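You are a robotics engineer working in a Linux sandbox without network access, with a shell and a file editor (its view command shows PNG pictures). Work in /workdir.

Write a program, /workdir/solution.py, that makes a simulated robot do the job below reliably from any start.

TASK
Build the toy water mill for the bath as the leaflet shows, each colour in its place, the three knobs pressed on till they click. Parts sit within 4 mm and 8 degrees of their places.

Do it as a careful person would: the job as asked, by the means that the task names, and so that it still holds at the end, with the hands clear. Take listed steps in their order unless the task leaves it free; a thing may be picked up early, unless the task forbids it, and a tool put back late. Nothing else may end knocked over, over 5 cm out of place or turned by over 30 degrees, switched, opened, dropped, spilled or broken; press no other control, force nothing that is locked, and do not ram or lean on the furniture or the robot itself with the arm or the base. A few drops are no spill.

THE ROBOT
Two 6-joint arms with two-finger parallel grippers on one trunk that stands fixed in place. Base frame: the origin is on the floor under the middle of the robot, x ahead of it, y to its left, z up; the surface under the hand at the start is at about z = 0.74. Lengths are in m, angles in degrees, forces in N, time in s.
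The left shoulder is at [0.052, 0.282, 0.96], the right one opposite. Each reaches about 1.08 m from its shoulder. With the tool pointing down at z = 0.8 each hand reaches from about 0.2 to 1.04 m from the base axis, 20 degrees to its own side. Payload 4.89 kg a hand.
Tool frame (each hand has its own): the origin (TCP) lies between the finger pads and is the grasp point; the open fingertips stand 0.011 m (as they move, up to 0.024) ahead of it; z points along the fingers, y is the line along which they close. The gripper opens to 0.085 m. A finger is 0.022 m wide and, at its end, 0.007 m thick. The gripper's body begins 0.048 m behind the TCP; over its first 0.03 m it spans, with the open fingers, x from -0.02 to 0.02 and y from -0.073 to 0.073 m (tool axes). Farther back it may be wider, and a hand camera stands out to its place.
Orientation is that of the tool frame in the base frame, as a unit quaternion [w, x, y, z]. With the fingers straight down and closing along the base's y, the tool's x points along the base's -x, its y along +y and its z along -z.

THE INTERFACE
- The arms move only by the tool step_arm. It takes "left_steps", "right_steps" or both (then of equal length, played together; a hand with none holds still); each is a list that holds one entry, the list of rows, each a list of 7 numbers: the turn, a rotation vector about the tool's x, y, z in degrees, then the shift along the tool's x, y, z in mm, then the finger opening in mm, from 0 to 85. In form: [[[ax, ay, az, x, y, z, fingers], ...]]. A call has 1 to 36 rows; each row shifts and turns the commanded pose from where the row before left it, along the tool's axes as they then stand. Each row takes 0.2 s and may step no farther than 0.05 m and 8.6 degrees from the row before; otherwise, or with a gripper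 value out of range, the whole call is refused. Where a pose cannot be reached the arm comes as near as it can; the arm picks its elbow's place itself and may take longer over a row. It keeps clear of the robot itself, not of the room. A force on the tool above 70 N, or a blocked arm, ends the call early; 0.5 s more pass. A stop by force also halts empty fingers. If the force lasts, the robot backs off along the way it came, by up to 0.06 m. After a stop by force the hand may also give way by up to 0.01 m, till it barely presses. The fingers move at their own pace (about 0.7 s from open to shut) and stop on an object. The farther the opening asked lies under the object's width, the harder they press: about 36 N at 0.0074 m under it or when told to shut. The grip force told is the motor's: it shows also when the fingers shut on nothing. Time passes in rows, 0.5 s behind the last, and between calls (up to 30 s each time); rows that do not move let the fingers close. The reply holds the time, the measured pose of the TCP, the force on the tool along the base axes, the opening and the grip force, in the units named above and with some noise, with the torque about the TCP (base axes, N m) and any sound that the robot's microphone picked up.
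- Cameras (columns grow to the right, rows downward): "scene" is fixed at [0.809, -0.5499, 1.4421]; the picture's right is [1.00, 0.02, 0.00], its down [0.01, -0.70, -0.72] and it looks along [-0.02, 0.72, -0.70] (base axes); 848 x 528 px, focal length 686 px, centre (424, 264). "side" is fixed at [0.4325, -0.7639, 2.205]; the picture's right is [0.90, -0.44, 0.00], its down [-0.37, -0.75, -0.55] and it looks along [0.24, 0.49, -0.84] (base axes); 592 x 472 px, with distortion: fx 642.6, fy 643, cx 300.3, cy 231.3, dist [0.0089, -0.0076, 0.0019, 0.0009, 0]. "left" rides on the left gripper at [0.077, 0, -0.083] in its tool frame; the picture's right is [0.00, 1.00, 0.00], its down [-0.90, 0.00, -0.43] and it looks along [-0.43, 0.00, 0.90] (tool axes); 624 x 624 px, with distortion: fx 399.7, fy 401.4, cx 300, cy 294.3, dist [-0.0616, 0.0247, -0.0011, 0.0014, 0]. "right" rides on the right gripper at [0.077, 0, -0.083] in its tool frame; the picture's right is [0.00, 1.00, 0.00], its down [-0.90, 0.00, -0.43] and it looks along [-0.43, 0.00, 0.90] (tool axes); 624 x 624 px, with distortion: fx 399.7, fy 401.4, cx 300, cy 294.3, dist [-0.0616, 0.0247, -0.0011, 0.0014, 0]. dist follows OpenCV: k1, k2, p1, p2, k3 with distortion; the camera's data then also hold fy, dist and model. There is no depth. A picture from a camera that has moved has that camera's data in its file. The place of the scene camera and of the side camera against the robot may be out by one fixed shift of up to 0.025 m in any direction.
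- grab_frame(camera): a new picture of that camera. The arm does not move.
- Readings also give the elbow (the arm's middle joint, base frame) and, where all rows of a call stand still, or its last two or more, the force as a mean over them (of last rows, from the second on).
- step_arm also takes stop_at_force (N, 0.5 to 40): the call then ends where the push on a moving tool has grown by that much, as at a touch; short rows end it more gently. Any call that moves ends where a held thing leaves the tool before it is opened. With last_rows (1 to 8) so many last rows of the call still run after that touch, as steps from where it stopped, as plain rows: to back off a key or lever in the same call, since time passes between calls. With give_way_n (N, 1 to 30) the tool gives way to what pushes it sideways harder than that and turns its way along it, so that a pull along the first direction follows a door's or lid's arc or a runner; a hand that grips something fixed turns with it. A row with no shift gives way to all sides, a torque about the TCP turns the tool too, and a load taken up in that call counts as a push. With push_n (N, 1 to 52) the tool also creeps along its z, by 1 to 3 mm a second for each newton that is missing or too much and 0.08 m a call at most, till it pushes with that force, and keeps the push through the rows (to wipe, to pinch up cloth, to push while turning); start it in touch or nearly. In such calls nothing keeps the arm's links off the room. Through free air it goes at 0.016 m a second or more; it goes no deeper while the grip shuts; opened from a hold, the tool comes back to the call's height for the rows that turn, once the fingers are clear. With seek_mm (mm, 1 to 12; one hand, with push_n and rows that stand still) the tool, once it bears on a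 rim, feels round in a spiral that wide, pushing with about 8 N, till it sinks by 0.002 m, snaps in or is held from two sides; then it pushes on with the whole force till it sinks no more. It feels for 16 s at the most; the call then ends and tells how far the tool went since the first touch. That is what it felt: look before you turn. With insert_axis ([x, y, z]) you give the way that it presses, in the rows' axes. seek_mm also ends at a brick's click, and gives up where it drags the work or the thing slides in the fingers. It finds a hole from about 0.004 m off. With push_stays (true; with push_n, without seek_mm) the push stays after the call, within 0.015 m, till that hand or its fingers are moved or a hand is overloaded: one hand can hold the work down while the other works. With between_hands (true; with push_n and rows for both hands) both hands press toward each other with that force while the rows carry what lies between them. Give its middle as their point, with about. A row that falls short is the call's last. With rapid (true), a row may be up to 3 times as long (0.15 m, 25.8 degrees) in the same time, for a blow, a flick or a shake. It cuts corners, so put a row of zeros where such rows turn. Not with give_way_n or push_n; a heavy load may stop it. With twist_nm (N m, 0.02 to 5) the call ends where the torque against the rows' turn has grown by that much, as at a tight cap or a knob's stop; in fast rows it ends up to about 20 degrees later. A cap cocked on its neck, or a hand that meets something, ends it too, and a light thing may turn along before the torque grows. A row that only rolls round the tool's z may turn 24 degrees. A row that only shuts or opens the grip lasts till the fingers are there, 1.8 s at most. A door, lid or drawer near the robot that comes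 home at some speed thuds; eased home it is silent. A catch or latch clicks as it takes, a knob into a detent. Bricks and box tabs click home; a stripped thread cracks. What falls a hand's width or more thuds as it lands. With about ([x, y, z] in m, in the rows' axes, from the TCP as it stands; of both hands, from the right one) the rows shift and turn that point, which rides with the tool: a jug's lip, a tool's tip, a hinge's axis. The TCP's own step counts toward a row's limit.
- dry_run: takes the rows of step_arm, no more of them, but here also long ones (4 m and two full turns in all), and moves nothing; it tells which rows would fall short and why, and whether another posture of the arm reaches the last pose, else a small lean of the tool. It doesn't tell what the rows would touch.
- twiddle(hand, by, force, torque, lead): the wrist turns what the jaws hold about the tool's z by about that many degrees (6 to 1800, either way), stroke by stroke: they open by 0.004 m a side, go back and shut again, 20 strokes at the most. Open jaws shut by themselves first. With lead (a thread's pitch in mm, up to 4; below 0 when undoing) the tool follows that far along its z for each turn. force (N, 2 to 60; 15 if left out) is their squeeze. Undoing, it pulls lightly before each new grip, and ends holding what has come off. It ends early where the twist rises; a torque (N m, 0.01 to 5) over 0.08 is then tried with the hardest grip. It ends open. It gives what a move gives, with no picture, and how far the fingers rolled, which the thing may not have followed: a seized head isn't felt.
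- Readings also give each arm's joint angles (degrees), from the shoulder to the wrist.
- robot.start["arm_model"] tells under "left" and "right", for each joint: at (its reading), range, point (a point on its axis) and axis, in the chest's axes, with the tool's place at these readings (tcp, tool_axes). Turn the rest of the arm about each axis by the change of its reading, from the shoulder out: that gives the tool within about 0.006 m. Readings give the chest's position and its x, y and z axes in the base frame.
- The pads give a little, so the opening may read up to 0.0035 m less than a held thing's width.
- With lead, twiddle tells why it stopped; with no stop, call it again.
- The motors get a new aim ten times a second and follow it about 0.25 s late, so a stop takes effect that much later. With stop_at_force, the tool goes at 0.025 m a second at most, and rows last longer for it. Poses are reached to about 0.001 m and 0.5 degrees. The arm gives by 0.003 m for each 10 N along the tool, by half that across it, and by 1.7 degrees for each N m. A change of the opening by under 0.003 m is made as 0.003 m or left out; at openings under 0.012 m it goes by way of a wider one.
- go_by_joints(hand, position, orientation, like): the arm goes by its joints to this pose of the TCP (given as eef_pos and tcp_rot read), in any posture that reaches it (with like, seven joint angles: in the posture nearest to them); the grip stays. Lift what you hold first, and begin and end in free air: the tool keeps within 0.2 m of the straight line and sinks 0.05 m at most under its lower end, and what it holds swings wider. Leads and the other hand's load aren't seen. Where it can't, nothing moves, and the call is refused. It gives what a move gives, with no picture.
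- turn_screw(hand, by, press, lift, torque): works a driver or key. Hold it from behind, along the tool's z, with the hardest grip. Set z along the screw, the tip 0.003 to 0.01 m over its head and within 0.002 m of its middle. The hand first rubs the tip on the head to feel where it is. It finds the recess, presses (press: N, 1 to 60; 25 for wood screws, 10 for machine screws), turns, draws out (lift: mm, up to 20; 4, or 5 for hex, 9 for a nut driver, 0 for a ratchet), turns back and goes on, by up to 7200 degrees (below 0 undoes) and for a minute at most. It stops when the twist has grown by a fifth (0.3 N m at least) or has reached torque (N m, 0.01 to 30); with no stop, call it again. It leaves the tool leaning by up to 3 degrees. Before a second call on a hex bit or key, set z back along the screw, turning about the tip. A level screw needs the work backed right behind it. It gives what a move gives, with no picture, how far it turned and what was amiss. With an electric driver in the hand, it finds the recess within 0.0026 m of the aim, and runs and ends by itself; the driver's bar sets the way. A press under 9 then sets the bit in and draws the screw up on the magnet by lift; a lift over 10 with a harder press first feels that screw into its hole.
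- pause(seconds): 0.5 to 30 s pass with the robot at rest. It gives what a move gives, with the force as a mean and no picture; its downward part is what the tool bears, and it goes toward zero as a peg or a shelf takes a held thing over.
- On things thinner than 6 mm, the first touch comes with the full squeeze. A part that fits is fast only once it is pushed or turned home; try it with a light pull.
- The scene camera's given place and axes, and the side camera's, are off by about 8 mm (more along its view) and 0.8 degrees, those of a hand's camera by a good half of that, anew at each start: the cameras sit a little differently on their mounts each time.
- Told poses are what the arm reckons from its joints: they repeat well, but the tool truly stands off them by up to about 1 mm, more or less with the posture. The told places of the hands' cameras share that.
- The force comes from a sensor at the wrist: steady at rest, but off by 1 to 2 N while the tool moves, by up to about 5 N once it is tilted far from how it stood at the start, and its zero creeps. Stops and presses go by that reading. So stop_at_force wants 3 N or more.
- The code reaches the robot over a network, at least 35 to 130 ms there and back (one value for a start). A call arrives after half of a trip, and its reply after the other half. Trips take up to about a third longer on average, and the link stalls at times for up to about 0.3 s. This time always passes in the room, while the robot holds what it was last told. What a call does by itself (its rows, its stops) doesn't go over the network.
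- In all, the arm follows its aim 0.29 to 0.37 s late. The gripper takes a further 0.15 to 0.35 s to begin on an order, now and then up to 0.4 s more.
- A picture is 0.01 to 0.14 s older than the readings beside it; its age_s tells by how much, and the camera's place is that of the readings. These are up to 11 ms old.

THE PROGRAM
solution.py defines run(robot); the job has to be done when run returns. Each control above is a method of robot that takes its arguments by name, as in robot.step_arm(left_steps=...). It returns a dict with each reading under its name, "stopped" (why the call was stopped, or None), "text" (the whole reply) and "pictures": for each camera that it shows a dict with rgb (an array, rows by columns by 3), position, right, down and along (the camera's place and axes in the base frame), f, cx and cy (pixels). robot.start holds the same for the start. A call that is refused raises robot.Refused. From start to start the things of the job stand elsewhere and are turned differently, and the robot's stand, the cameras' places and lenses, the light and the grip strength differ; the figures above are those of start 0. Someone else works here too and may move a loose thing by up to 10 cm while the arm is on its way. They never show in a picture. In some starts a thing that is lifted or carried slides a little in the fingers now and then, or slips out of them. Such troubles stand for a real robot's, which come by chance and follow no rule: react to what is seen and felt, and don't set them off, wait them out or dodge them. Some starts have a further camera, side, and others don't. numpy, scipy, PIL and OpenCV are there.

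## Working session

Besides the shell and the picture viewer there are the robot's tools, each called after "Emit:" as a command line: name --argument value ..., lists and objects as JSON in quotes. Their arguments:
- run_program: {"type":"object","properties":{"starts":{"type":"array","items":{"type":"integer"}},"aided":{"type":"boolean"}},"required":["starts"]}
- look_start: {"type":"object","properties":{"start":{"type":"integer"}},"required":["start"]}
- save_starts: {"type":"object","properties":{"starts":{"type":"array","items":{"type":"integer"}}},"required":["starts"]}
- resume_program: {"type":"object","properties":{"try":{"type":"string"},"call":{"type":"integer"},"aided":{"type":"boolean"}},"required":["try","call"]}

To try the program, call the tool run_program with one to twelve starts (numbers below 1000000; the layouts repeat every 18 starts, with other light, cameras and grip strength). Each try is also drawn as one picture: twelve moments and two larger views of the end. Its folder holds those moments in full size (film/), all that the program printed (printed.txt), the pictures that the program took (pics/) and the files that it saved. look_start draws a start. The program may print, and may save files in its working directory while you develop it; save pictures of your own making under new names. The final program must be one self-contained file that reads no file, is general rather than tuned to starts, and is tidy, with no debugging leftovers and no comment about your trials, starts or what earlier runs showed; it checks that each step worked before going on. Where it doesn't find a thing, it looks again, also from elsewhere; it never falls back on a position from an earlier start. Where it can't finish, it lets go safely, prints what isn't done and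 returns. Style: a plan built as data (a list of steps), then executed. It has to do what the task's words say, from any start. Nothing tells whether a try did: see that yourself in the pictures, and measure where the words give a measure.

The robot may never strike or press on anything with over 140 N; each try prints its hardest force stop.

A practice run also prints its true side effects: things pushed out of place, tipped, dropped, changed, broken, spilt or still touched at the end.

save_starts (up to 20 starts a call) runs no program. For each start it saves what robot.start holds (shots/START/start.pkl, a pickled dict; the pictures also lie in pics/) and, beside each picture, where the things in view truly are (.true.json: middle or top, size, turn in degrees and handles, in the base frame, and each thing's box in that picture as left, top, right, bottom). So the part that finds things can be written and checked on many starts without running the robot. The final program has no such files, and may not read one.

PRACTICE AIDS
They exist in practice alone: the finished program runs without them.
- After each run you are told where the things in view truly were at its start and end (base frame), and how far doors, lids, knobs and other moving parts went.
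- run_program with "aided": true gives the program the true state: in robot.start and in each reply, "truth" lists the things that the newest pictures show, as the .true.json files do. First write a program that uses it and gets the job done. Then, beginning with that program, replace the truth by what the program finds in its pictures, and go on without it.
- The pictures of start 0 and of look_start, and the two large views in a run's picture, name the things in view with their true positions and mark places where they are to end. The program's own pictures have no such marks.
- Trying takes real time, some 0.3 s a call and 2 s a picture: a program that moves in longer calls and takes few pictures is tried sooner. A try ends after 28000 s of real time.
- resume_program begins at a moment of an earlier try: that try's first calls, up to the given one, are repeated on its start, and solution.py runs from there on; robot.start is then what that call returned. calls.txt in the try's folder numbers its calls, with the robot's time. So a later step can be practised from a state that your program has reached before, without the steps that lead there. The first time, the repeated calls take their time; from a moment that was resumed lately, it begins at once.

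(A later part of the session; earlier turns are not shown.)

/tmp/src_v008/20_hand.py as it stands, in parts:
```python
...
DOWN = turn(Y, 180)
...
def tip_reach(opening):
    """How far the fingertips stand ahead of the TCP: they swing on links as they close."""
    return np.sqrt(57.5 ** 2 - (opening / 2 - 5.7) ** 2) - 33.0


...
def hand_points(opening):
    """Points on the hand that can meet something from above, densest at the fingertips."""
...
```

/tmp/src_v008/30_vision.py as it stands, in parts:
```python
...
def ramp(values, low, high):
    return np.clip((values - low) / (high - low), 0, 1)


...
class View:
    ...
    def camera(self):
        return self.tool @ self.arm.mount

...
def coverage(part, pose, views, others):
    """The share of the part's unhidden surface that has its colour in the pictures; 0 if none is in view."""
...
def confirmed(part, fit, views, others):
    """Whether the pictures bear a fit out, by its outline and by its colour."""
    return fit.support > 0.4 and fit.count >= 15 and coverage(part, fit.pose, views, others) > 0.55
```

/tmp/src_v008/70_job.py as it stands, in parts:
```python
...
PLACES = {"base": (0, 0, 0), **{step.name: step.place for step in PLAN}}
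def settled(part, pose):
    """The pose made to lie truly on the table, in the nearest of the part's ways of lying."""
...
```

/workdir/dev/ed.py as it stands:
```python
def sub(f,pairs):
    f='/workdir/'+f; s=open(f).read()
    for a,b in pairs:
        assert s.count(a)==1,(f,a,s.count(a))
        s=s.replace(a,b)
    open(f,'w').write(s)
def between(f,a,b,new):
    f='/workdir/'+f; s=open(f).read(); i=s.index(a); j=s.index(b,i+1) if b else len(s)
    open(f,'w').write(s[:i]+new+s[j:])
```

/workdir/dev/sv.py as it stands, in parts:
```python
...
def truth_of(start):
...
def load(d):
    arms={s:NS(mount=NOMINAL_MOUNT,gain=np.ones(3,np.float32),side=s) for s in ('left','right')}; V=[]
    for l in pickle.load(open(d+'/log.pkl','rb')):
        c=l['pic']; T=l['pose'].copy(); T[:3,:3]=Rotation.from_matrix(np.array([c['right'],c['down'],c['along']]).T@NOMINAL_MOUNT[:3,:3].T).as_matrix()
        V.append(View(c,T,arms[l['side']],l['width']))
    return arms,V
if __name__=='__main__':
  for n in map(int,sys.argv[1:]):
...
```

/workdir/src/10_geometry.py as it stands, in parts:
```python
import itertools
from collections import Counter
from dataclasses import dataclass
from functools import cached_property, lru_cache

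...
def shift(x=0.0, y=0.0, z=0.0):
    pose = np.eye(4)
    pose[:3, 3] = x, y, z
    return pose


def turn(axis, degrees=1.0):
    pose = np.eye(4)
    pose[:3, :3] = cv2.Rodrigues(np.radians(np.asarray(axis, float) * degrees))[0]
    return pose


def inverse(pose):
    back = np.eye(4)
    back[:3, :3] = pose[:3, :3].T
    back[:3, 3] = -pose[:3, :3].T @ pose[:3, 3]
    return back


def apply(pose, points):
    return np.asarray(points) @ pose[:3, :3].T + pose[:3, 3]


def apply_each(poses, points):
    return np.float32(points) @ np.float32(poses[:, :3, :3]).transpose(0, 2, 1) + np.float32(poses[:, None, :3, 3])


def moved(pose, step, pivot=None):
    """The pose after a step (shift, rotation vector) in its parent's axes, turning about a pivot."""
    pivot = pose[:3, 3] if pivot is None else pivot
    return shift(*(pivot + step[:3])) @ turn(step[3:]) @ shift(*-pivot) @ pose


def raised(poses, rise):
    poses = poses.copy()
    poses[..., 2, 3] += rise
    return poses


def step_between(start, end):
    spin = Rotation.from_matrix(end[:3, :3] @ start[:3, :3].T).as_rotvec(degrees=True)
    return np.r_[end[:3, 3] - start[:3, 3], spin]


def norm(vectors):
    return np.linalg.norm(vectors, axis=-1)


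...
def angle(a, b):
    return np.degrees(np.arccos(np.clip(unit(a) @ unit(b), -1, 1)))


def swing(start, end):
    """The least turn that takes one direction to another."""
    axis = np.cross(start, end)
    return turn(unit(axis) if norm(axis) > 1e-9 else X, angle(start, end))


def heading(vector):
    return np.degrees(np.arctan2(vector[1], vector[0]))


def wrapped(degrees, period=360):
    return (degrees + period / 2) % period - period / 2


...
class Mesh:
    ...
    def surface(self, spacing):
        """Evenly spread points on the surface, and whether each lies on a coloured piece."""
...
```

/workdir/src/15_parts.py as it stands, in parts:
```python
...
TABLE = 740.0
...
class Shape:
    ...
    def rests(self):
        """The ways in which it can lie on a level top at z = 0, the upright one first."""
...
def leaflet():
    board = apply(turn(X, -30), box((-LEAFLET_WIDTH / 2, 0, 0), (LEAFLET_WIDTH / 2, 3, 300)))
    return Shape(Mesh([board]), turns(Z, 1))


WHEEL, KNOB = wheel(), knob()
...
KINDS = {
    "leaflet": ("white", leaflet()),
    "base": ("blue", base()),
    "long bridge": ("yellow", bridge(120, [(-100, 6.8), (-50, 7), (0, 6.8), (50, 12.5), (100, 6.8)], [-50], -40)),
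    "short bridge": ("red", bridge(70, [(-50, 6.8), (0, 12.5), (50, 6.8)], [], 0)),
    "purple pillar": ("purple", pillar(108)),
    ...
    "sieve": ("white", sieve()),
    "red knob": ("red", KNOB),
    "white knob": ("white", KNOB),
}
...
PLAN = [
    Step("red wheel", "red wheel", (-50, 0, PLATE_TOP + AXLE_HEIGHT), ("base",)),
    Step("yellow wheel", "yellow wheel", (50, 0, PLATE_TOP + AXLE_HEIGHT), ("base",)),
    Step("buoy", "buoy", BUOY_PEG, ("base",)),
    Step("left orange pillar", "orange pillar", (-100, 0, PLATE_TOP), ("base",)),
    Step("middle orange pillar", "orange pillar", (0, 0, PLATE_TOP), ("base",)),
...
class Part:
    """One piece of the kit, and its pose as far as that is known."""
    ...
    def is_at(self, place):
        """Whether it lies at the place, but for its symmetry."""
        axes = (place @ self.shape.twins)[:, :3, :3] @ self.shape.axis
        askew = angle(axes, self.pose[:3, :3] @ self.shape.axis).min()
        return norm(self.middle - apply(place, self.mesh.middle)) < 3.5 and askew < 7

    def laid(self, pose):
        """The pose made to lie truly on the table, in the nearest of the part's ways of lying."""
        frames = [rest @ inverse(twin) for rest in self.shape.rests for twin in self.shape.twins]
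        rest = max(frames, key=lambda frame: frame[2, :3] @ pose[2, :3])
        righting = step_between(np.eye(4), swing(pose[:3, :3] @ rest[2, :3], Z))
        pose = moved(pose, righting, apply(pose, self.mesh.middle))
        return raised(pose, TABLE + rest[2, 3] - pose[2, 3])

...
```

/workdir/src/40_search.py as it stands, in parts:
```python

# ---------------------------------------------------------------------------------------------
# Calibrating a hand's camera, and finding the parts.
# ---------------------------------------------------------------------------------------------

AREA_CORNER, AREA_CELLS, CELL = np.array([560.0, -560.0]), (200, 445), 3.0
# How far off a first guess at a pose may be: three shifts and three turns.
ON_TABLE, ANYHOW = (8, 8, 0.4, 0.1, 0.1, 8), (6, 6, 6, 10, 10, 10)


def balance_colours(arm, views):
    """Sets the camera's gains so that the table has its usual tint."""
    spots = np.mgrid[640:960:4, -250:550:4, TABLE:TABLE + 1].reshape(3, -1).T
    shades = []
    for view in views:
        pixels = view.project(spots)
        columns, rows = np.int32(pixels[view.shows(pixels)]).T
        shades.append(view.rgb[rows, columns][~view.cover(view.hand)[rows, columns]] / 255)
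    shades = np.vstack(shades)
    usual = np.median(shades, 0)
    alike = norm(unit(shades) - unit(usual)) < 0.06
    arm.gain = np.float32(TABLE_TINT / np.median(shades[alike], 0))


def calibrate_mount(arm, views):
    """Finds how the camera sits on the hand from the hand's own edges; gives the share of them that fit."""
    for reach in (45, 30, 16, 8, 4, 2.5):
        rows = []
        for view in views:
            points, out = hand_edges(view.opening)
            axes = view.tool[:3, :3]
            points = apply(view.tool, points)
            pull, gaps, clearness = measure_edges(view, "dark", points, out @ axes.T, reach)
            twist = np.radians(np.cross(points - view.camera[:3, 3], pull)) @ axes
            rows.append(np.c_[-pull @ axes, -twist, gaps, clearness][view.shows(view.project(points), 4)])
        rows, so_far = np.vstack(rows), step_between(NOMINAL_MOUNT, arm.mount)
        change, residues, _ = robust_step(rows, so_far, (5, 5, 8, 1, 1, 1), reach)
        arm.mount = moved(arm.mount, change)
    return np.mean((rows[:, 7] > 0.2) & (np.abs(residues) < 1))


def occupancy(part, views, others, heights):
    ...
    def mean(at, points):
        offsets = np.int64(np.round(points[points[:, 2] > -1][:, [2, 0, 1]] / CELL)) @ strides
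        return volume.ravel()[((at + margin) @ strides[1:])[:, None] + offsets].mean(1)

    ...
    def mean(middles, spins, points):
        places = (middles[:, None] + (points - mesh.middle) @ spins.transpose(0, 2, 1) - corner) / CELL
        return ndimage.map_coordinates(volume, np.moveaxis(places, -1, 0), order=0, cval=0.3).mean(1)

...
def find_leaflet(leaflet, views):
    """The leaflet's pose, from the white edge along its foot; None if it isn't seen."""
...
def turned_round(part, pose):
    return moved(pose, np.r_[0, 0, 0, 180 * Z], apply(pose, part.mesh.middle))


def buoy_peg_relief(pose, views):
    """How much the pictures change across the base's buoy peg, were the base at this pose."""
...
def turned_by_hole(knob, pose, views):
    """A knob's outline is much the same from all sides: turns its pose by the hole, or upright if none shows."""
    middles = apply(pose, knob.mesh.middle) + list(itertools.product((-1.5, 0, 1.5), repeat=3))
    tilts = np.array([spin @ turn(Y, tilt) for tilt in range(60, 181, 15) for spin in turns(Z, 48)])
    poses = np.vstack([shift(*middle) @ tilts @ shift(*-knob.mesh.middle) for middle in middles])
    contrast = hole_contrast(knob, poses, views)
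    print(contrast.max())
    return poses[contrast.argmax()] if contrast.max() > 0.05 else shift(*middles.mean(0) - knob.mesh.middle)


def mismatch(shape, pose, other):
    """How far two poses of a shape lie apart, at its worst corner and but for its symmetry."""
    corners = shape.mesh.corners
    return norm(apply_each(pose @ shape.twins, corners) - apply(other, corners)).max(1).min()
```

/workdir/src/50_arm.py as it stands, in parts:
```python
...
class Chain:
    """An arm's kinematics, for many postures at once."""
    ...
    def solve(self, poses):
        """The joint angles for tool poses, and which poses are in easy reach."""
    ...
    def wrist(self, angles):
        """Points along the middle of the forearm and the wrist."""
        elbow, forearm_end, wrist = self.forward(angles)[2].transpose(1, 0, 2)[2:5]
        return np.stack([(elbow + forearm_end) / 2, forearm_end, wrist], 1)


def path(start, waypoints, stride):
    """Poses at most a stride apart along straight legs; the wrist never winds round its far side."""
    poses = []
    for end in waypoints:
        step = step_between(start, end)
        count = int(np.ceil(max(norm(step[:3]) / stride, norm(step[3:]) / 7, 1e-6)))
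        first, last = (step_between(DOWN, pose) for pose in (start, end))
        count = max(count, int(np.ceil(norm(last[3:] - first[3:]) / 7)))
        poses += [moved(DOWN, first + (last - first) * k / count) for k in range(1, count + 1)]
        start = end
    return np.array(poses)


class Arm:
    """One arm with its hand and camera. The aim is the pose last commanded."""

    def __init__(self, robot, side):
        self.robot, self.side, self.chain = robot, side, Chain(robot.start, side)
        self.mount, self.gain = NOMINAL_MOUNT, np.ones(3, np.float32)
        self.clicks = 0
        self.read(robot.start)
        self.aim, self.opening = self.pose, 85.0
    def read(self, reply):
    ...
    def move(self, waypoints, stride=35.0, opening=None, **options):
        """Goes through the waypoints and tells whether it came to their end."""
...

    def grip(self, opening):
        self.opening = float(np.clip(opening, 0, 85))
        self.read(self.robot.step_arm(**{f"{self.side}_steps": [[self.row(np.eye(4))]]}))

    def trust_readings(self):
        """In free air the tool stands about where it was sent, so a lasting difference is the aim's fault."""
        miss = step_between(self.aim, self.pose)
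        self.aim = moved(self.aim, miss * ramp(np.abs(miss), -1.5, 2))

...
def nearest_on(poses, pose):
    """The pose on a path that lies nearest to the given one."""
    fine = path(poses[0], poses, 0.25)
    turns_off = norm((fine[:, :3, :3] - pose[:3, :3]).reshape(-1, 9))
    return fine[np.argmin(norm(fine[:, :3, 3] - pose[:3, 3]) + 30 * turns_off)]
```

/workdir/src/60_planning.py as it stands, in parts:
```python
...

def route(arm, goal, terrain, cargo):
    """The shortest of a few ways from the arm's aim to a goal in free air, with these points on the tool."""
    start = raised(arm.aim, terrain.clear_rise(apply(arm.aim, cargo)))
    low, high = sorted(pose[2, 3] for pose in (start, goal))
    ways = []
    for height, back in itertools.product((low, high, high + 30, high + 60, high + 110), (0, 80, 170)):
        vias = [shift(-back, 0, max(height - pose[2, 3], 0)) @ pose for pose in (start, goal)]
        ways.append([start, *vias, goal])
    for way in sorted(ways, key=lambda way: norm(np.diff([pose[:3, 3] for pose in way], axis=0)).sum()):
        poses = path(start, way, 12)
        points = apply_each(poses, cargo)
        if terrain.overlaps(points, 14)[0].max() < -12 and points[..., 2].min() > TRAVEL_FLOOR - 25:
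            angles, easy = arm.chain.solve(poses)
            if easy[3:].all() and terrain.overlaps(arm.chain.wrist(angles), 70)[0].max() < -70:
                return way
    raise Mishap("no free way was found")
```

```bash
cd /workdir/dev; python3 - <<'E'
from ed import *
sub('src/40_search.py',[('''    print(contrast.max())
''',''),('contrast.max() > 0.05','contrast.max() > 0.04')])
sub('src/50_arm.py',[('''    def grip(self, opening):''','''    def reaches(self, pose):
        return self.chain.solve(pose[None])[1][0]

    def grip(self, opening):''')])
open('/workdir/src/60_planning.py','w').write('''

# ---------------------------------------------------------------------------------------------
# Planning grasps and ways. Every part is approached and left straight from above.
# ---------------------------------------------------------------------------------------------

TRAVEL_FLOOR = TABLE + 118
TAKE_GAP, RELEASE_GAP, CLEARANCE = 6.0, 4.0, 1.2
# How far the fingertips may reach past the middle of a grip.
BITES = (16, 12, 9, 7, 5.5, 4, 2.5, 1, 0)


class Mishap(Exception):
    """Something didn't go as planned."""


class Terrain:
    """The tops of parts, as obstacles for whatever comes from above, and the least height for travel."""
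    CORNER, CELLS, CELL = np.array([200.0, -800.0], np.float32), (550, 800), 2.0

    def __init__(self, parts, floor=TRAVEL_FLOOR):
        self.tops, self.floor = {0: np.zeros(self.CELLS, np.float32)}, floor
        for part in parts:
            points = apply(part.pose, part.mesh.surface(1.4)[0])
            np.maximum.at(self.tops[0].ravel(), self.cells(points), np.float32(points[:, 2]))

    def cells(self, points):
        rows, columns = (np.clip(np.int32((points[..., k] - self.CORNER[k]) / self.CELL + 0.5), 0, self.CELLS[k] - 1)
                         for k in (0, 1))
        return rows * self.CELLS[1] + columns

    def top(self, cells, margin):
        if margin not in self.tops:
            size = 2 * round(margin / self.CELL) + 1
            form = cv2.MORPH_ELLIPSE if margin < 30 else cv2.MORPH_RECT
            self.tops[margin] = cv2.dilate(self.tops[0], cv2.getStructuringElement(form, (size, size)))
        return self.tops[margin].ravel()[cells]

    def overlaps(self, points, *margins):
        """How far each set of points has to rise to stand over all that lies within each margin of it."""
        cells = self.cells(points)
        return [(self.top(cells, margin) - points[..., 2]).max(-1) for margin in margins]

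    def travel_rise(self, points):
        """How far each set of points has to rise to travel; below zero if it could go lower."""
        return np.maximum(self.overlaps(points, 20)[0] + 20, self.floor - points[..., 2].min(-1))

    def clear_of(self, pose, points):
        """The tool pose, raised till these points on the tool can travel."""
        return raised(pose, max(self.travel_rise(apply(pose, points)), 0))

    def meets_arm(self, arm, angles):
        return self.overlaps(arm.chain.wrist(angles), 70)[0] > -70


@dataclass(frozen=True, eq=False)
class Grasp:
    """The tool's pose in a part's frame, for one of its grips."""
    grip: Grip
    tool: np.ndarray
    bite: float


@lru_cache(maxsize=None)
def grasps_of(shape):
    return [Grasp(grip, shift(*grip.middle) @ swing(Y, np.array(grip.across)) @ turn(Y, lean)
                  @ shift(z=bite - tip_reach(grip.width)), bite)
            for grip in shape.grips for lean in np.arange(-180, 180, 7.5) for bite in BITES]


def stance_costs(arm, part, tools, width, gap, terrain):
    """How awkward each tool pose is, with the fingers round the part; inf where it can't be taken up."""
    opening = round(width + 2 * gap)
    hand = hand_points(opening) + Z * (tip_reach(width) - tip_reach(opening))
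    costs = np.full(len(tools), np.inf)
    upright = (tools[:, 2, 2] < -0.54) & (np.abs(tools[:, 2, 1]) < 0.35)
    unwound = np.einsum("nij,ij->n", tools[:, :3, :3], DOWN[:3, :3]) > -0.85
    live = np.flatnonzero(upright & unwound)
    live = live[apply_each(tools[live], hand[ConvexHull(hand).vertices])[..., 2].min(1) > TABLE + CLEARANCE]
    points = apply_each(tools[live], hand)
    touching, *near = (overlap > -CLEARANCE for overlap in terrain.overlaps(points, 2, 4, 6, 10, 16))
    free = ~touching & (Terrain([part]).overlaps(points, 0)[0] < -CLEARANCE)
    live, points, near = live[free], points[free], np.array(near)[:, free]
    if not len(live):
        return costs
    cargo = apply(part.pose, part.mesh.surface(8)[0])
    rise = np.maximum(terrain.travel_rise(points), terrain.travel_rise(cargo)) + 15
    (low, easy), (high, easy_high) = arm.chain.solve(tools[live]), arm.chain.solve(raised(tools[live], rise))
    elbow, roll = np.minimum(low, high)[:, Chain.ELBOW], low[:, Chain.ROLL]
    lean = np.degrees(np.arcsin(-tools[live, 2, 0]))
    cost = np.array([3, 1.5, 0.7, 0.3]) @ near + ((lean - 5) / 25) ** 2 + (roll / 100) ** 2
    cost += (np.maximum(35 - elbow, 0) / 14) ** 2 + (np.degrees(tools[live, 2, 1]) / 5) ** 2
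    costs[live] = np.where(easy & easy_high & ~terrain.meets_arm(arm, low), cost, np.inf)
    return costs


def pressing_stance(arms, knob, terrain):
    """An arm, and the tool's pose in the knob's frame at which its shut fingertips touch the knob's top."""
    leans = np.arange(0, 25, 4).repeat(24)
    tips = np.array([shift(z=knob.mesh.high[2]) @ turn(Z, 15 * k) @ turn(Y, -lean) @ DOWN @ shift(z=-tip_reach(0))
                     for k, lean in enumerate(leans)])
    costs = np.array([stance_costs(arm, knob, raised(knob.pose @ tips, 8), 0, 0, terrain) for arm in arms])
    costs += (leans / 6) ** 2
    if np.isinf(costs.min()):
        raise Mishap(f"no hand reaches the {knob.kind}'s top")
    side, k = np.unravel_index(costs.argmin(), costs.shape)
    return arms[side], tips[k]


@dataclass
class Carry:
    """A way to take a part from one pose to another with one grasp. The twins turn it at both ends."""
    cost: float
    arm: Arm
    grasp: Grasp
    start_twin: np.ndarray
    end_twin: np.ndarray
    end: np.ndarray


def free_spots(terrain, room, count):
    """Places on the table, well apart, with this much room around them; the handiest first."""
    spots = np.mgrid[660:880:15, -260:520:15, TABLE:TABLE + 1].reshape(3, -1).T
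    cramped = sum(terrain.top(terrain.cells(spots), round(room + margin)) > 0 for margin in (12, 25, 40, 55, 90))
    awkward = norm((spots - [760, 30, TABLE]) * [2, 1, 0]) + 90 * cramped
    chosen = []
    for k in np.argsort(awkward):
        if cramped[k] < 5 and len(chosen) < count and all(norm(spots[k] - spot) > 100 for spot in chosen):
            chosen.append(spots[k])
    return chosen


class Planner:
    """Finds how to carry one part among the others, shunning the tool poses that have failed before."""

    def __init__(self, arms, part, terrain, failed):
        self.arms, self.part, self.terrain, self.failed, self.known = arms, part, terrain, failed, {}

    def stances(self, arm, pose, gap):
        """For each grasp, the least cost of holding the part at this pose, and the twin that gives it."""
        key, shape = (arm.side, pose.tobytes(), gap), self.part.shape
        if key not in self.known:
            costs = []
            for grip, grasps in itertools.groupby(grasps_of(shape), lambda grasp: grasp.grip):
                tools = (pose @ shape.twins @ np.array([grasp.tool for grasp in grasps])[:, None]).reshape(-1, 4, 4)
                flat = stance_costs(arm, Part(self.part.kind, pose), tools, grip.width, gap, self.terrain)
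                for failed in self.failed:
                    near = norm(tools[:, :3, 3] - failed[:3, 3]) < 30
                    flat += 8 * near * ramp(norm((tools - failed)[:, :3, :3].reshape(-1, 9)), 1.2, 0.2)
                costs.append(flat.reshape(-1, len(shape.twins)))
            costs = np.vstack(costs)
            self.known[key] = costs.min(1), shape.twins[costs.argmin(1)]
        return self.known[key]

    def direct(self, start, end, end_gap=RELEASE_GAP):
        grasps, options = grasps_of(self.part.shape), []
        shallow = np.array([4 / (1 + grasp.bite / 2) for grasp in grasps])
        for arm in self.arms:
            take, start_twins = self.stances(arm, start, TAKE_GAP)
            if np.isfinite(take.min()):
                leave, end_twins = self.stances(arm, end, end_gap)
                costs = take + leave + shallow
                k = costs.argmin()
                options.append(Carry(costs[k], arm, grasps[k], start_twins[k], end_twins[k], end))
        return min(options, key=lambda carry: carry.cost, default=Carry(np.inf, *[None] * 5))

    def stopovers(self, end):
        """Poses on the table at which the part can be set down and grasped anew, the upright ones first."""
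        shape, spots = self.part.shape, free_spots(self.terrain, self.part.mesh.radius, 3)
        for rest, spot in itertools.product(shape.rests, spots):
            still = shape.turned and abs(rest[2, 2]) > 0.99
            for yaw in (0,) if still else (0, 90, 180, 270, 45, 225):
                yield shift(*spot) @ turn(Z, heading(end[:, 0]) + yaw) @ rest

    def first_leg(self, end):
        """The carry to begin with: to the end, or to a stopover from which the end is easier to reach."""
        start = self.part.pose
        best = self.direct(start, end)
        cost = best.cost
        for stopover in self.stopovers(end):
            if cost < 15 or best.arm is None:
                break
            first = self.direct(start, stopover, TAKE_GAP)
            if first.cost < cost:
                onward = min(self.direct(stopover, end).cost, 60 + angle(stopover[2, :3], Z) / 2)
                total = max(first.cost, onward) + 4 + first.cost / 10
                best, cost = (first, total) if total < cost else (best, cost)
        if not np.isfinite(cost):
            raise Mishap(f"the {self.part.kind} can't be grasped where it lies")
        return best


def route(arm, goal, terrain, cargo, low):
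    """A way from the arm's aim to a goal, clear for these points on the tool; if low, it hugs the terrain."""
    for back in (0, 80, 170):
        poses = np.array([arm.aim, *path(arm.aim, [shift(-back) @ arm.aim, shift(-back) @ goal, goal], 6)])
        rises = terrain.travel_rise(apply_each(poses, cargo))
        rises[[0, -1]] = np.maximum(rises[[0, -1]], 0)
        heights = poses[:, 2, 3] + (rises if low else np.maximum(rises, 0))
        heights = np.minimum(np.maximum.accumulate(heights), np.maximum.accumulate(heights[::-1])[::-1])
        along = np.r_[0, np.cumsum(efforts(poses * [[1], [1], [0], [1]] + poses * (np.arange(4) < 3) * Z4))]
        poses[:, 2, 3] = (heights - 2 * np.abs(along - along[:, None])).max(1)
        angles, easy = arm.chain.solve(poses)
        if easy[5:].all() and not terrain.meets_arm(arm, angles)[5:].any():
            _, kept = np.unique(np.cumsum(efforts(poses)) // 22, return_index=True)
            return [poses[0], *poses[kept + 1], poses[-1], goal]
    raise Mishap("no free way was found")
''')
between('src/60_planning.py','def route(',None,'''def mileage(poses):
    """How far along a way each of its poses lies, counting turns too."""
    shifts = norm(np.diff(poses[:, :3, 3], axis=0))
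    spins = norm(np.diff(poses[:, :3, :3], axis=0).reshape(-1, 9))
    return np.r_[0, np.cumsum(np.maximum(shifts, 150 * spins))]


def route(arm, goal, terrain, cargo, low):
    """A way from the arm's aim to a goal, clear for these points on the tool; if low, it hugs the terrain."""
    for back in (0, 80, 170):
        poses = np.array([arm.aim, *path(arm.aim, [shift(-back) @ arm.aim, shift(-back) @ goal, goal], 6, 2)])
        rises = terrain.travel_rise(apply_each(poses, cargo))
        rises[[0, -1]] = np.maximum(rises[[0, -1]], 0)
        heights = poses[:, 2, 3] + (rises if low else np.maximum(rises, 0))
        heights = np.minimum(np.maximum.accumulate(heights), np.maximum.accumulate(heights[::-1])[::-1])
        along = mileage(raised(poses, -poses[:, 2, 3]))
        poses[:, 2, 3] = (heights - 2 * np.abs(along - along[:, None])).max(1)
        angles, easy = arm.chain.solve(poses)
        if easy[6:].all() and not terrain.meets_arm(arm, angles)[6:].any():
            _, kept = np.unique(mileage(poses) // 22, return_index=True)
            return [*poses[kept], poses[-1], goal]
    raise Mishap("no free way was found")
''')
between('src/50_arm.py','def path(','class Arm','''def path(start, waypoints, stride, arc=8):
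    """Poses at most a stride and an arc apart along straight legs; the wrist never winds round its far side."""
    poses = []
    for end in waypoints:
        first, last = (step_between(DOWN, pose) for pose in (start, end))
        count = int(np.ceil(max(norm(last[:3] - first[:3]) / stride, norm(last[3:] - first[3:]) / arc) - 1e-3))
        poses += [moved(DOWN, first + (last - first) * k / count) for k in range(1, count + 1)]
        start = end
    return np.array(poses or [start])


''')
sub('src/50_arm.py',[('fine = path(poses[0], poses, 0.25)','fine = np.array([poses[0], *path(poses[0], poses, 0.25, 0.25)])')])
open('/workdir/src/70_job.py','w').write('''

# ---------------------------------------------------------------------------------------------
# What is known of the parts.
# ---------------------------------------------------------------------------------------------

# How far a pose may be off, as three shifts and three turns: of a part that has stayed where it was,
# of one at its place in the mill, and of one that lies steady or has slid in the fingers (tool axes).
UNMOVED, SEATED = (0.8, 0.8, 0.3, 0.1, 0.1, 0.5), (1.5, 1.5, 1.5, 1.5, 1.5, 1.5)
STEADY, SLID = (0.7, 0.3, 0.7, 0.5, 0.7, 0.5), (1.5, 0.3, 2, 0.5, 4, 0.5)


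class World:
    """The parts, loose or built in, and their poses; a lost part has none."""

    def __init__(self):
        self.leaflet, self.base = Part("leaflet"), Part("base")
        self.loose = [Part(kind) for kind in KINDS for step in PLAN if step.kind == kind]
        self.built = {"base": self.base}

    @property
    def known(self):
        return [part for part in [self.leaflet, *self.built.values(), *self.loose] if part.pose is not None]

    @property
    def lost(self):
        return [part for part in self.loose if part.pose is None]

    def terrain(self, without=None, floor=TRAVEL_FLOOR):
        return Terrain([part for part in self.known if part is not without], floor)

    def follow(self, part, views, freedom=ON_TABLE):
        """Updates a part's pose from the pictures; tells whether it is still about there."""
        fit = fit_part(part, part.settled(part.pose), views, self.known, freedom, (14, 7, 3, 2.5))
        there = confirmed(part, fit, views, self.known)
        if there:
            part.pose = fit.pose
        return there

    def follow_base(self, views):
        """Updates the pose of the base, with all that stands on it."""
        base, old = self.base, self.base.pose
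        if old is None:
            pose = self.search_base(views)
            base.pose = max(pose, turned_round(base, pose), key=lambda pose: buoy_peg_relief(pose, views))
            return
        fit = fit_part(base, base.laid(old), views, self.known, ON_TABLE, (14, 7, 3, 2.5))
        if fit.expected < 20:
            return
        if fit.support < 0.55 or not confirmed(base, fit, views, self.known):
            pose = self.search_base(views)
            pose = max(pose, turned_round(base, pose), key=lambda pose: pose[:, 0] @ old[:, 0])
        elif mismatch(base.shape, fit.pose, old) < 3.5:
            pose = fit_part(base, base.laid(old), views, self.known, UNMOVED, (5, 2.5)).pose
        else:
            pose = fit.pose
        for part in self.built.values():
            part.pose = pose @ inverse(old) @ part.pose

    def search_base(self, views):
        fit = find(self.base, views, [part for part in self.known if part not in self.built.values()])
        if fit is None:
            raise Mishap("the base isn't seen")
        return fit.pose

    def search(self, part, views, fallen):
        """Looks for a lost part in the pictures; tells whether it was found."""
        part.pose = None
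        places = [self.place_of(step) for step in PLAN if step.kind == part.kind and self.is_open(step)]
        fit = find(part, views, self.known, fallen, places)
        part.pose = fit and fit.pose
        return fit is not None

    def is_open(self, step):
        return step.name not in self.built and all(name in self.built for name in step.on)

    def place_of(self, step, views=()):
        """Where the step's part belongs, going by the parts that take it as the pictures show them."""
        place = self.base.pose @ shift(*step.place)
        spots, offsets = [], []
        for name in step.on:
            support = self.built[name]
            nominal = self.base.pose @ shift(*PLACES[name])
            spot = apply(nominal, (0, 0, support.mesh.high[2])) if support.shape.turned else place[:3, 3]
            if views and support is not self.base:
                freedom = 1, 1, 0.2, 0.3, 0.3, 0.3
                support.pose = fit_part(support, support.pose, views, self.known, freedom, (6, 3, 2.5)).pose
            twin = min(support.pose @ support.shape.twins, key=lambda pose: norm((pose - nominal)[:3, :3].ravel()))
            spots.append(spot)
            offsets.append((apply(twin @ inverse(nominal), spot) - spot) * [1, 1, 0])
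        centre, offset = np.mean(spots, 0), np.mean(offsets, 0)
        levers = (spots - centre) * [1, 1, 0]
        yaw = np.degrees(np.cross(levers, offsets)[:, 2].sum() / (np.sum(levers ** 2) + 1))
        return moved(place, np.r_[offset, yaw * Z], centre)

    def seen_in_place(self, step, views):
        """Whether the pictures show the step's part at its place."""
        part, place = self.built[step.name], self.place_of(step)
        axis, spins = np.array(part.shape.axis), range(0, 90, 15) if part.shape.spins else [0]
        freedom = SEATED + 10 * part.shape.spins * np.r_[0, 0, 0, axis]
        fits = [fit_part(part, place @ turn(axis, spin), views, self.known, freedom, (8, 4, 2.5), place[:3, :3])
                for spin in spins]
        fit = max(fits, key=lambda fit: fit.support * fit.count)
        there = fit.count >= 8 and fit.support > 0.35 and Part(part.kind, fit.pose).is_at(place)
        if there:
            part.pose = fit.pose
        return there

    def build_in(self, step, part):
        self.loose.remove(part)
        self.built[step.name] = part

    def take_back(self, step):
        part = self.built.pop(step.name)
        self.loose.append(part)
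        part.pose = None


# ---------------------------------------------------------------------------------------------
# The job.
# ---------------------------------------------------------------------------------------------

def stance(x, y, z, yaw=0, lean=0):
    return shift(x, y, z) @ turn(Z, yaw) @ turn(Y, -lean) @ DOWN


# Tool poses and finger openings from which the hands' cameras see the kit, and then the table's far corners.
LOOKOUTS = {"left": [(stance(710, 170, 990), 85), (stance(810, 190, 1020, -25, 22), 45),
                     (stance(810, 390, 1020, 25, 22), 85), (stance(700, 430, 990), 45)],
            "right": [(stance(700, -130, 990), 85), (stance(810, -150, 1020, -15, 22), 45),
                      (stance(800, -30, 1020, 30, 22), 85)]}
FAR_LOOKOUTS = {"left": [(stance(720, 620, 1000), 85), (stance(830, 560, 1010, 30, 25), 45),
                         (stance(900, 380, 1000, -90, 10), 85)],
                "right": [(stance(700, -400, 1000), 85), (stance(840, -340, 1010, -20, 25), 45),
                          (stance(900, -90, 1000, 90, 10), 85)]}
PARKING = {"left": stance(520, 500, 1040), "right": stance(520, -480, 1040)}
ATTEMPTS, REGRASPS = 8, 4
# Where to aim, from a part's place, on each try to lower it home.
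NUDGES = [(0, 0), (0, 0), (1.5, 0), (-1.5, 0), (0, 1.5), (0, -1.5)]
HARDEST_PRESS = 52.0


@dataclass
class Hold:
    """A part in a hand, and its pose in the tool frame."""
    arm: Arm
    part: Part
    grip: Grip
    pose: np.ndarray

    def tool_for(self, pose):
        return pose @ inverse(self.pose)


def centred(pose, grip):
    """A part's pose in the tool frame once the pads have closed on it."""
    middle, across = apply(pose, grip.middle), pose[:3, :3] @ grip.across
    square = step_between(np.eye(4), swing(across, Y))[3:]
    return moved(pose, np.r_[0, -middle[1], 0, square], middle)


class Builder:
    """Carries out the steps of the plan."""

    def __init__(self, robot):
        self.arms, self.world = [Arm(robot, side) for side in LOOKOUTS], World()
        self.troubles = Mishap, robot.Refused
        self.hold, self.calibrated, self.clicked, self.failed_tools = None, set(), set(), []

    # Moving

    def held_by(self, arm):
        return self.hold if self.hold and self.hold.arm is arm else None

    def cargo(self, arm, opening):
        """Points on the hand and on what it holds, in the tool frame."""
        points, hold = hand_points(round(opening)), self.held_by(arm)
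        return np.vstack([points, apply(hold.pose, hold.part.mesh.surface(6)[0])]) if hold else points

    def terrain(self, arm):
        """What the hand has to keep clear of. A part is carried just over the tallest of the loose ones."""
        if not self.held_by(arm):
            return self.world.terrain()
        heights = [np.ptp(part.mesh.corners[:, 2]) for part in self.world.loose if part is not self.hold.part]
        return self.world.terrain(floor=TABLE + 12 + max(heights, default=30))

    def go(self, arm, waypoints, **options):
        """A move that has to come to its end."""
        arrived = arm.move(waypoints, **options)
        self.check_hold(arm)
        if not arrived:
            raise Mishap(f"the {arm.side} hand was stopped on its way")

    def check_hold(self, arm):
        hold = self.held_by(arm)
        if hold and arm.width < arm.opening + 1.2:
            self.hold = None
            raise Mishap(f"the {hold.part.kind} slipped out of the fingers")

    def travel(self, arm, goal, opening=None):
        """Takes the hand through free air to as near over the goal as that allows, the other one out of its way."""
        for other in self.arms:
            if other is not arm:
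                self.park(other)
        self.fly(arm, goal, opening)

    def park(self, arm):
        if norm((arm.aim - PARKING[arm.side])[:3, 3]) > 5:
            self.fly(arm, PARKING[arm.side], None)

    def fly(self, arm, goal, opening):
        self.lift(arm)
        terrain, cargo = self.terrain(arm), self.cargo(arm, max(arm.width, opening or 0))
        way = route(arm, terrain.clear_of(goal, cargo), terrain, cargo, low=bool(self.held_by(arm)))
        self.go(arm, way, stride=32, opening=opening)
        arm.trust_readings()

    def lift(self, arm):
        rise = self.terrain(arm).travel_rise(apply(arm.aim, self.cargo(arm, arm.width)))
        if rise > 5:
            self.go(arm, [raised(arm.aim, rise * share) for share in (0.03, 0.08, 0.16, 0.3, 0.5, 0.75, 1)])

    def descend(self, arm, tool):
        """Squares the hand up over a pose and brings it straight down there, minding any touch."""
        over = raised(tool, max(arm.aim[2, 3] - tool[2, 3] - 5, 0))
        arrived = arm.move([over, tool], stop_at_force=6)
        self.check_hold(arm)
        if not arrived and arm.pose[2, 3] > tool[2, 3] + 2:
            self.failed_tools.append(tool)
            raise Mishap(f"the {arm.side} hand met something on its way down")
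        if not arrived:
            self.go(arm, [raised(tool, arm.pose[2, 3] + 0.7 - tool[2, 3])])

    def feel_down(self, arm, tool):
        """Lowers the hand slowly till it touches, or to a little under the pose; gives how far over it that is."""
        arm.move([raised(tool, -2)], stride=1.5, stop_at_force=5)
        self.check_hold(arm)
        return arm.pose[2, 3] - tool[2, 3]

    # Seeing

    def look(self, arm):
        view, hold = arm.look(), self.held_by(arm)
        if hold:
            view.carried = Part(hold.part.kind, view.tool @ hold.pose)
        return view

    def look_from(self, lookouts):
        """Takes pictures from the lookouts that can be reached; the first good ones calibrate each camera."""
        views = []
        for arm in self.arms:
            for pose, opening in lookouts[arm.side]:
                with suppress(Mishap):
                    self.travel(arm, pose, opening)
                    views.append(self.look(arm))
            own = [view for view in views if view.arm is arm]
            if own and arm not in self.calibrated:
                balance_colours(arm, own)
                if calibrate_mount(arm, own) > 0.5:
                    self.calibrated.add(arm)
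        return views

    def inspect(self, point):
        """Close, slanting pictures of a point from three sides."""
        arms, views = self.arms if point[1] > -40 else self.arms[::-1], []
        for yaw in (0, 115, -115):
            for arm, lean in itertools.product(arms, (25, 12, 0)):
                pose = stance(*point, yaw, lean) @ shift(2 * (25 - lean), 0, -120)
                if arm.reaches(self.world.terrain().clear_of(pose, hand_points(85))):
                    with suppress(Mishap):
                        self.travel(arm, pose, 85)
                        views.append(self.look(arm))
                        break
        return views

    def survey(self, first):
        """Looks over the table with both hands, and finds anew whatever isn't where it was."""
        world, views = self.world, self.look_from(LOOKOUTS)
        if len(self.calibrated) < len(self.arms):
            views += self.look_from(FAR_LOOKOUTS)
        if len(self.calibrated) < len(self.arms):
            raise Mishap("a hand's camera doesn't show its fingers clearly")
        if world.leaflet.pose is None:
            world.leaflet.pose = find_leaflet(world.leaflet, views)
        world.follow_base(views)
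        for part in world.loose:
            if part.pose is not None and not world.follow(part, views):
                part.pose = None
        if first:
            for part in world.lost:
                world.search(part, views, fallen=False)
        for part in world.lost:
            self.track_down(part, views)
        if world.lost:
            views += self.look_from(FAR_LOOKOUTS)
        for part in world.lost:
            self.track_down(part, views)

    def track_down(self, part, views):
        """Finds a part that may have fallen, and looks at it closely to see how it lies."""
        world = self.world
        if not world.search(part, views, fallen=True):
            return
        close = self.inspect(part.middle)
        if close and world.search(part, close, fallen=True):
            if part.shape is KNOB:
                part.pose = turned_by_hole(part, part.pose, close)
                part.pose = fit_part(part, part.pose, close, world.known, (3, 3, 3, 4, 4, 4)).pose
            part.pose = part.settled(part.pose)

    def follow_held(self, view):
        """Checks how the part lies in the fingers: as it did, or slid down."""
        part, others = view.carried, self.world.known

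        def refit(drop, freedom):
            return fit_part(part, raised(part.pose, -drop), [view], others, freedom, (7, 3.5, 2.5), view.tool[:3, :3])

        steady = refit(0, STEADY)
        slid = max((refit(drop, SLID) for drop in (0, 3, 6, 9, 13)), key=lambda fit: fit.count)
        fit = slid if slid.count > 1.12 * steady.count + 3 else steady
        if fit.support > 0.35:
            part.pose, self.hold.pose = fit.pose, inverse(view.tool) @ fit.pose

    # Handling

    def take(self, part, carry):
        """Grasps a loose part."""
        world, arm, grasp, width = self.world, carry.arm, carry.grasp, carry.grasp.grip.width
        planned = part.pose = part.pose @ carry.start_twin
        self.travel(arm, planned @ grasp.tool, width + 2 * TAKE_GAP)
        if not world.follow(part, [self.look(arm)]) or mismatch(part.shape, part.pose, planned) > 8:
            part.pose = None
            raise Mishap(f"the {part.kind} isn't where it was")
        self.descend(arm, part.settled(part.pose) @ grasp.tool)
        view = self.look(arm)
        world.follow(part, [view], (1.5, 1.5, 0.4, 0.1, 0.1, 1.5))
        held, part.pose = centred(inverse(view.tool) @ part.pose, grasp.grip), None
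        arm.grip(width - 6.5)
        if abs(arm.width - width) > 3.5:
            self.failed_tools.append(arm.pose)
            arm.grip(width + 2 * TAKE_GAP)
            raise Mishap(f"the fingers missed the {part.kind}")
        self.hold = Hold(arm, part, grasp.grip, held)

    def release(self):
        hold, self.hold = self.hold, None
        hold.part.pose = hold.arm.pose @ hold.pose
        hold.arm.grip(hold.grip.width + 2 * RELEASE_GAP)

    def put_down(self, pose):
        """Sets the held part on the table."""
        hold, arm = self.hold, self.hold.arm
        self.travel(arm, hold.tool_for(pose))
        self.follow_held(self.look(arm))
        self.descend(arm, raised(hold.tool_for(pose), 9))
        self.feel_down(arm, hold.tool_for(pose))
        self.release()
        self.lift(arm)
        hold.part.pose = pose

    def insert(self, step, twin):
        """Brings the held part to its place and lowers it till it sits."""
        world, hold, arm = self.world, self.hold, self.hold.arm

        def aim(views):
            self.follow_held(views[-1])
            world.follow_base(views)
            return hold.tool_for(world.place_of(step, views) @ twin)

        tool = hold.tool_for(world.place_of(step) @ twin)
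        for _ in range(3):
            self.travel(arm, tool)
            overview = self.look(arm)
            expected, tool = tool, aim([overview])
            if norm((tool - expected)[:3, 3]) < 12:
                break
        depth = world.terrain().overlaps(apply(world.place_of(step), hold.part.mesh.surface(2)[0]), 4)[0]
        for nudge in NUDGES:
            self.descend(arm, raised(tool, depth + 10))
            arm.trust_readings()
            tool = aim([overview, self.look(arm)])
            aimed = shift(*nudge) @ tool
            self.go(arm, [raised(aimed, depth + 4)], stride=4)
            short = self.feel_down(arm, aimed)
            if short < (4.5 if step.clicks else 2.5):
                return
            self.go(arm, [raised(arm.aim, depth + 10 - short)], stride=6)
        self.failed_tools.append(tool)
        raise Mishap(f"the {step.name} doesn't go into its place")

    def press(self, step):
        """Presses a knob down with shut fingertips, harder and harder, till it clicks."""
        world, knob = self.world, self.world.built[step.name]
        knob.pose = world.place_of(step)
        arm, tip = pressing_stance(self.arms, knob, world.terrain(knob))
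        self.travel(arm, knob.pose @ tip, 0)
        world.follow_base([self.look(arm)])
        tool, clicks = knob.pose @ tip, arm.clicks
        self.descend(arm, raised(tool, 7))
        self.feel_down(arm, tool)
        touch = arm.aim
        for depth in range(5, 45, 5):
            if arm.clicks > clicks or arm.force[2] > HARDEST_PRESS:
                break
            arm.move([raised(touch, -depth)], stride=2.5)
        self.go(arm, [raised(touch, 8)], stride=5)
        if arm.clicks == clicks:
            raise Mishap(f"the {step.name} didn't click")
        self.clicked.add(step.name)

    def free_hand(self):
        """Sets down what the hand still holds, to be looked at anew."""
        if self.hold:
            part, now = self.hold.part, self.hold.arm.pose @ self.hold.pose
            for spot in free_spots(self.world.terrain(), part.mesh.radius, 4):
                pose = part.laid(shift(*spot - apply(now, part.mesh.middle)) @ now)
                if self.hold.arm.reaches(self.hold.tool_for(pose)):
                    self.put_down(pose)
                    part.pose = None
                    return
            raise Mishap(f"there is no room to set the {part.kind} down")

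    # The steps

    def choose(self, step):
        """The loose part to use for a step: the one that lies nearest to its place."""
        place = self.world.place_of(step)
        parts = [part for part in self.world.loose if part.kind == step.kind and part.pose is not None]
        if not parts:
            raise Mishap(f"no {step.kind} is found")
        return min(parts, key=lambda part: norm(part.middle - place[:3, 3]))

    def add(self, step):
        """Takes a part to its place, by way of the table if one grasp won't do, and lets it go there."""
        world, part = self.world, self.choose(step)
        for _ in range(REGRASPS):
            place = world.place_of(step)
            if part.is_at(place):
                return world.build_in(step, part)
            part.pose = part.settled(part.pose)
            carry = Planner(self.arms, part, world.terrain(part), self.failed_tools).first_leg(place)
            self.take(part, carry)
            if carry.end is place:
                break
            self.put_down(carry.end @ carry.end_twin)
        else:
            raise Mishap(f"the {part.kind} can't be turned the right way")
        clicks = carry.arm.clicks
        self.insert(step, carry.end_twin)
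        self.release()
        world.build_in(step, part)
        if carry.arm.clicks > clicks:
            self.clicked.add(step.name)
        self.check(step, carry.arm)

    def check(self, step, arm):
        """Makes sure that a part is at its place now that the hand has left it."""
        self.lift(arm)
        views = [self.look(arm)]
        self.world.follow_base(views)
        if not self.world.seen_in_place(step, views):
            views += self.inspect(self.world.built[step.name].middle)
            if not self.world.seen_in_place(step, views):
                self.world.take_back(step)
                raise Mishap(f"the {step.name} isn't seen at its place")

    def is_done(self, step):
        return step.name in self.world.built and (not step.clicks or step.name in self.clicked)

    def perform(self, step):
        if step.name not in self.world.built:
            self.add(step)
        if not self.is_done(step):
            self.press(step)

    def build(self):
        """Works through the plan. After any trouble it looks the table over and tries again."""
        in_doubt = True
        for step in PLAN:
            for _ in range(ATTEMPTS):
                try:
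                    self.free_hand()
                    if in_doubt:
                        self.survey(first=self.world.base.pose is None)
                    in_doubt = False
                    self.perform(step)
                    break
                except self.troubles as trouble:
                    print(f"{step.name}: {trouble}")
                    in_doubt = True
            if step.name not in self.world.built:
                return

    def let_go(self):
        """Lowers what the hand still holds till it rests on something, and opens the fingers."""
        if self.hold:
            arm = self.hold.arm
            arm.move([raised(arm.aim, TABLE - arm.aim[2, 3])], stop_at_force=5)
            self.release()

    def finish(self):
        for action in (self.free_hand, self.let_go, *(partial(self.park, arm) for arm in self.arms)):
            with suppress(*self.troubles):
                action()


def run(robot):
    builder = Builder(robot)
    try:
        builder.build()
    finally:
        builder.finish()
    missing = [step.name for step in PLAN if not builder.is_done(step)]
    print("Not done: " + ", ".join(missing) if missing else "The water mill is built.")
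''')
sub('src/10_geometry.py',[('from collections import Counter\n','from contextlib import suppress\n'),('cached_property, lru_cache','cached_property, lru_cache, partial')])
E
cat > h_log.py <<'E'
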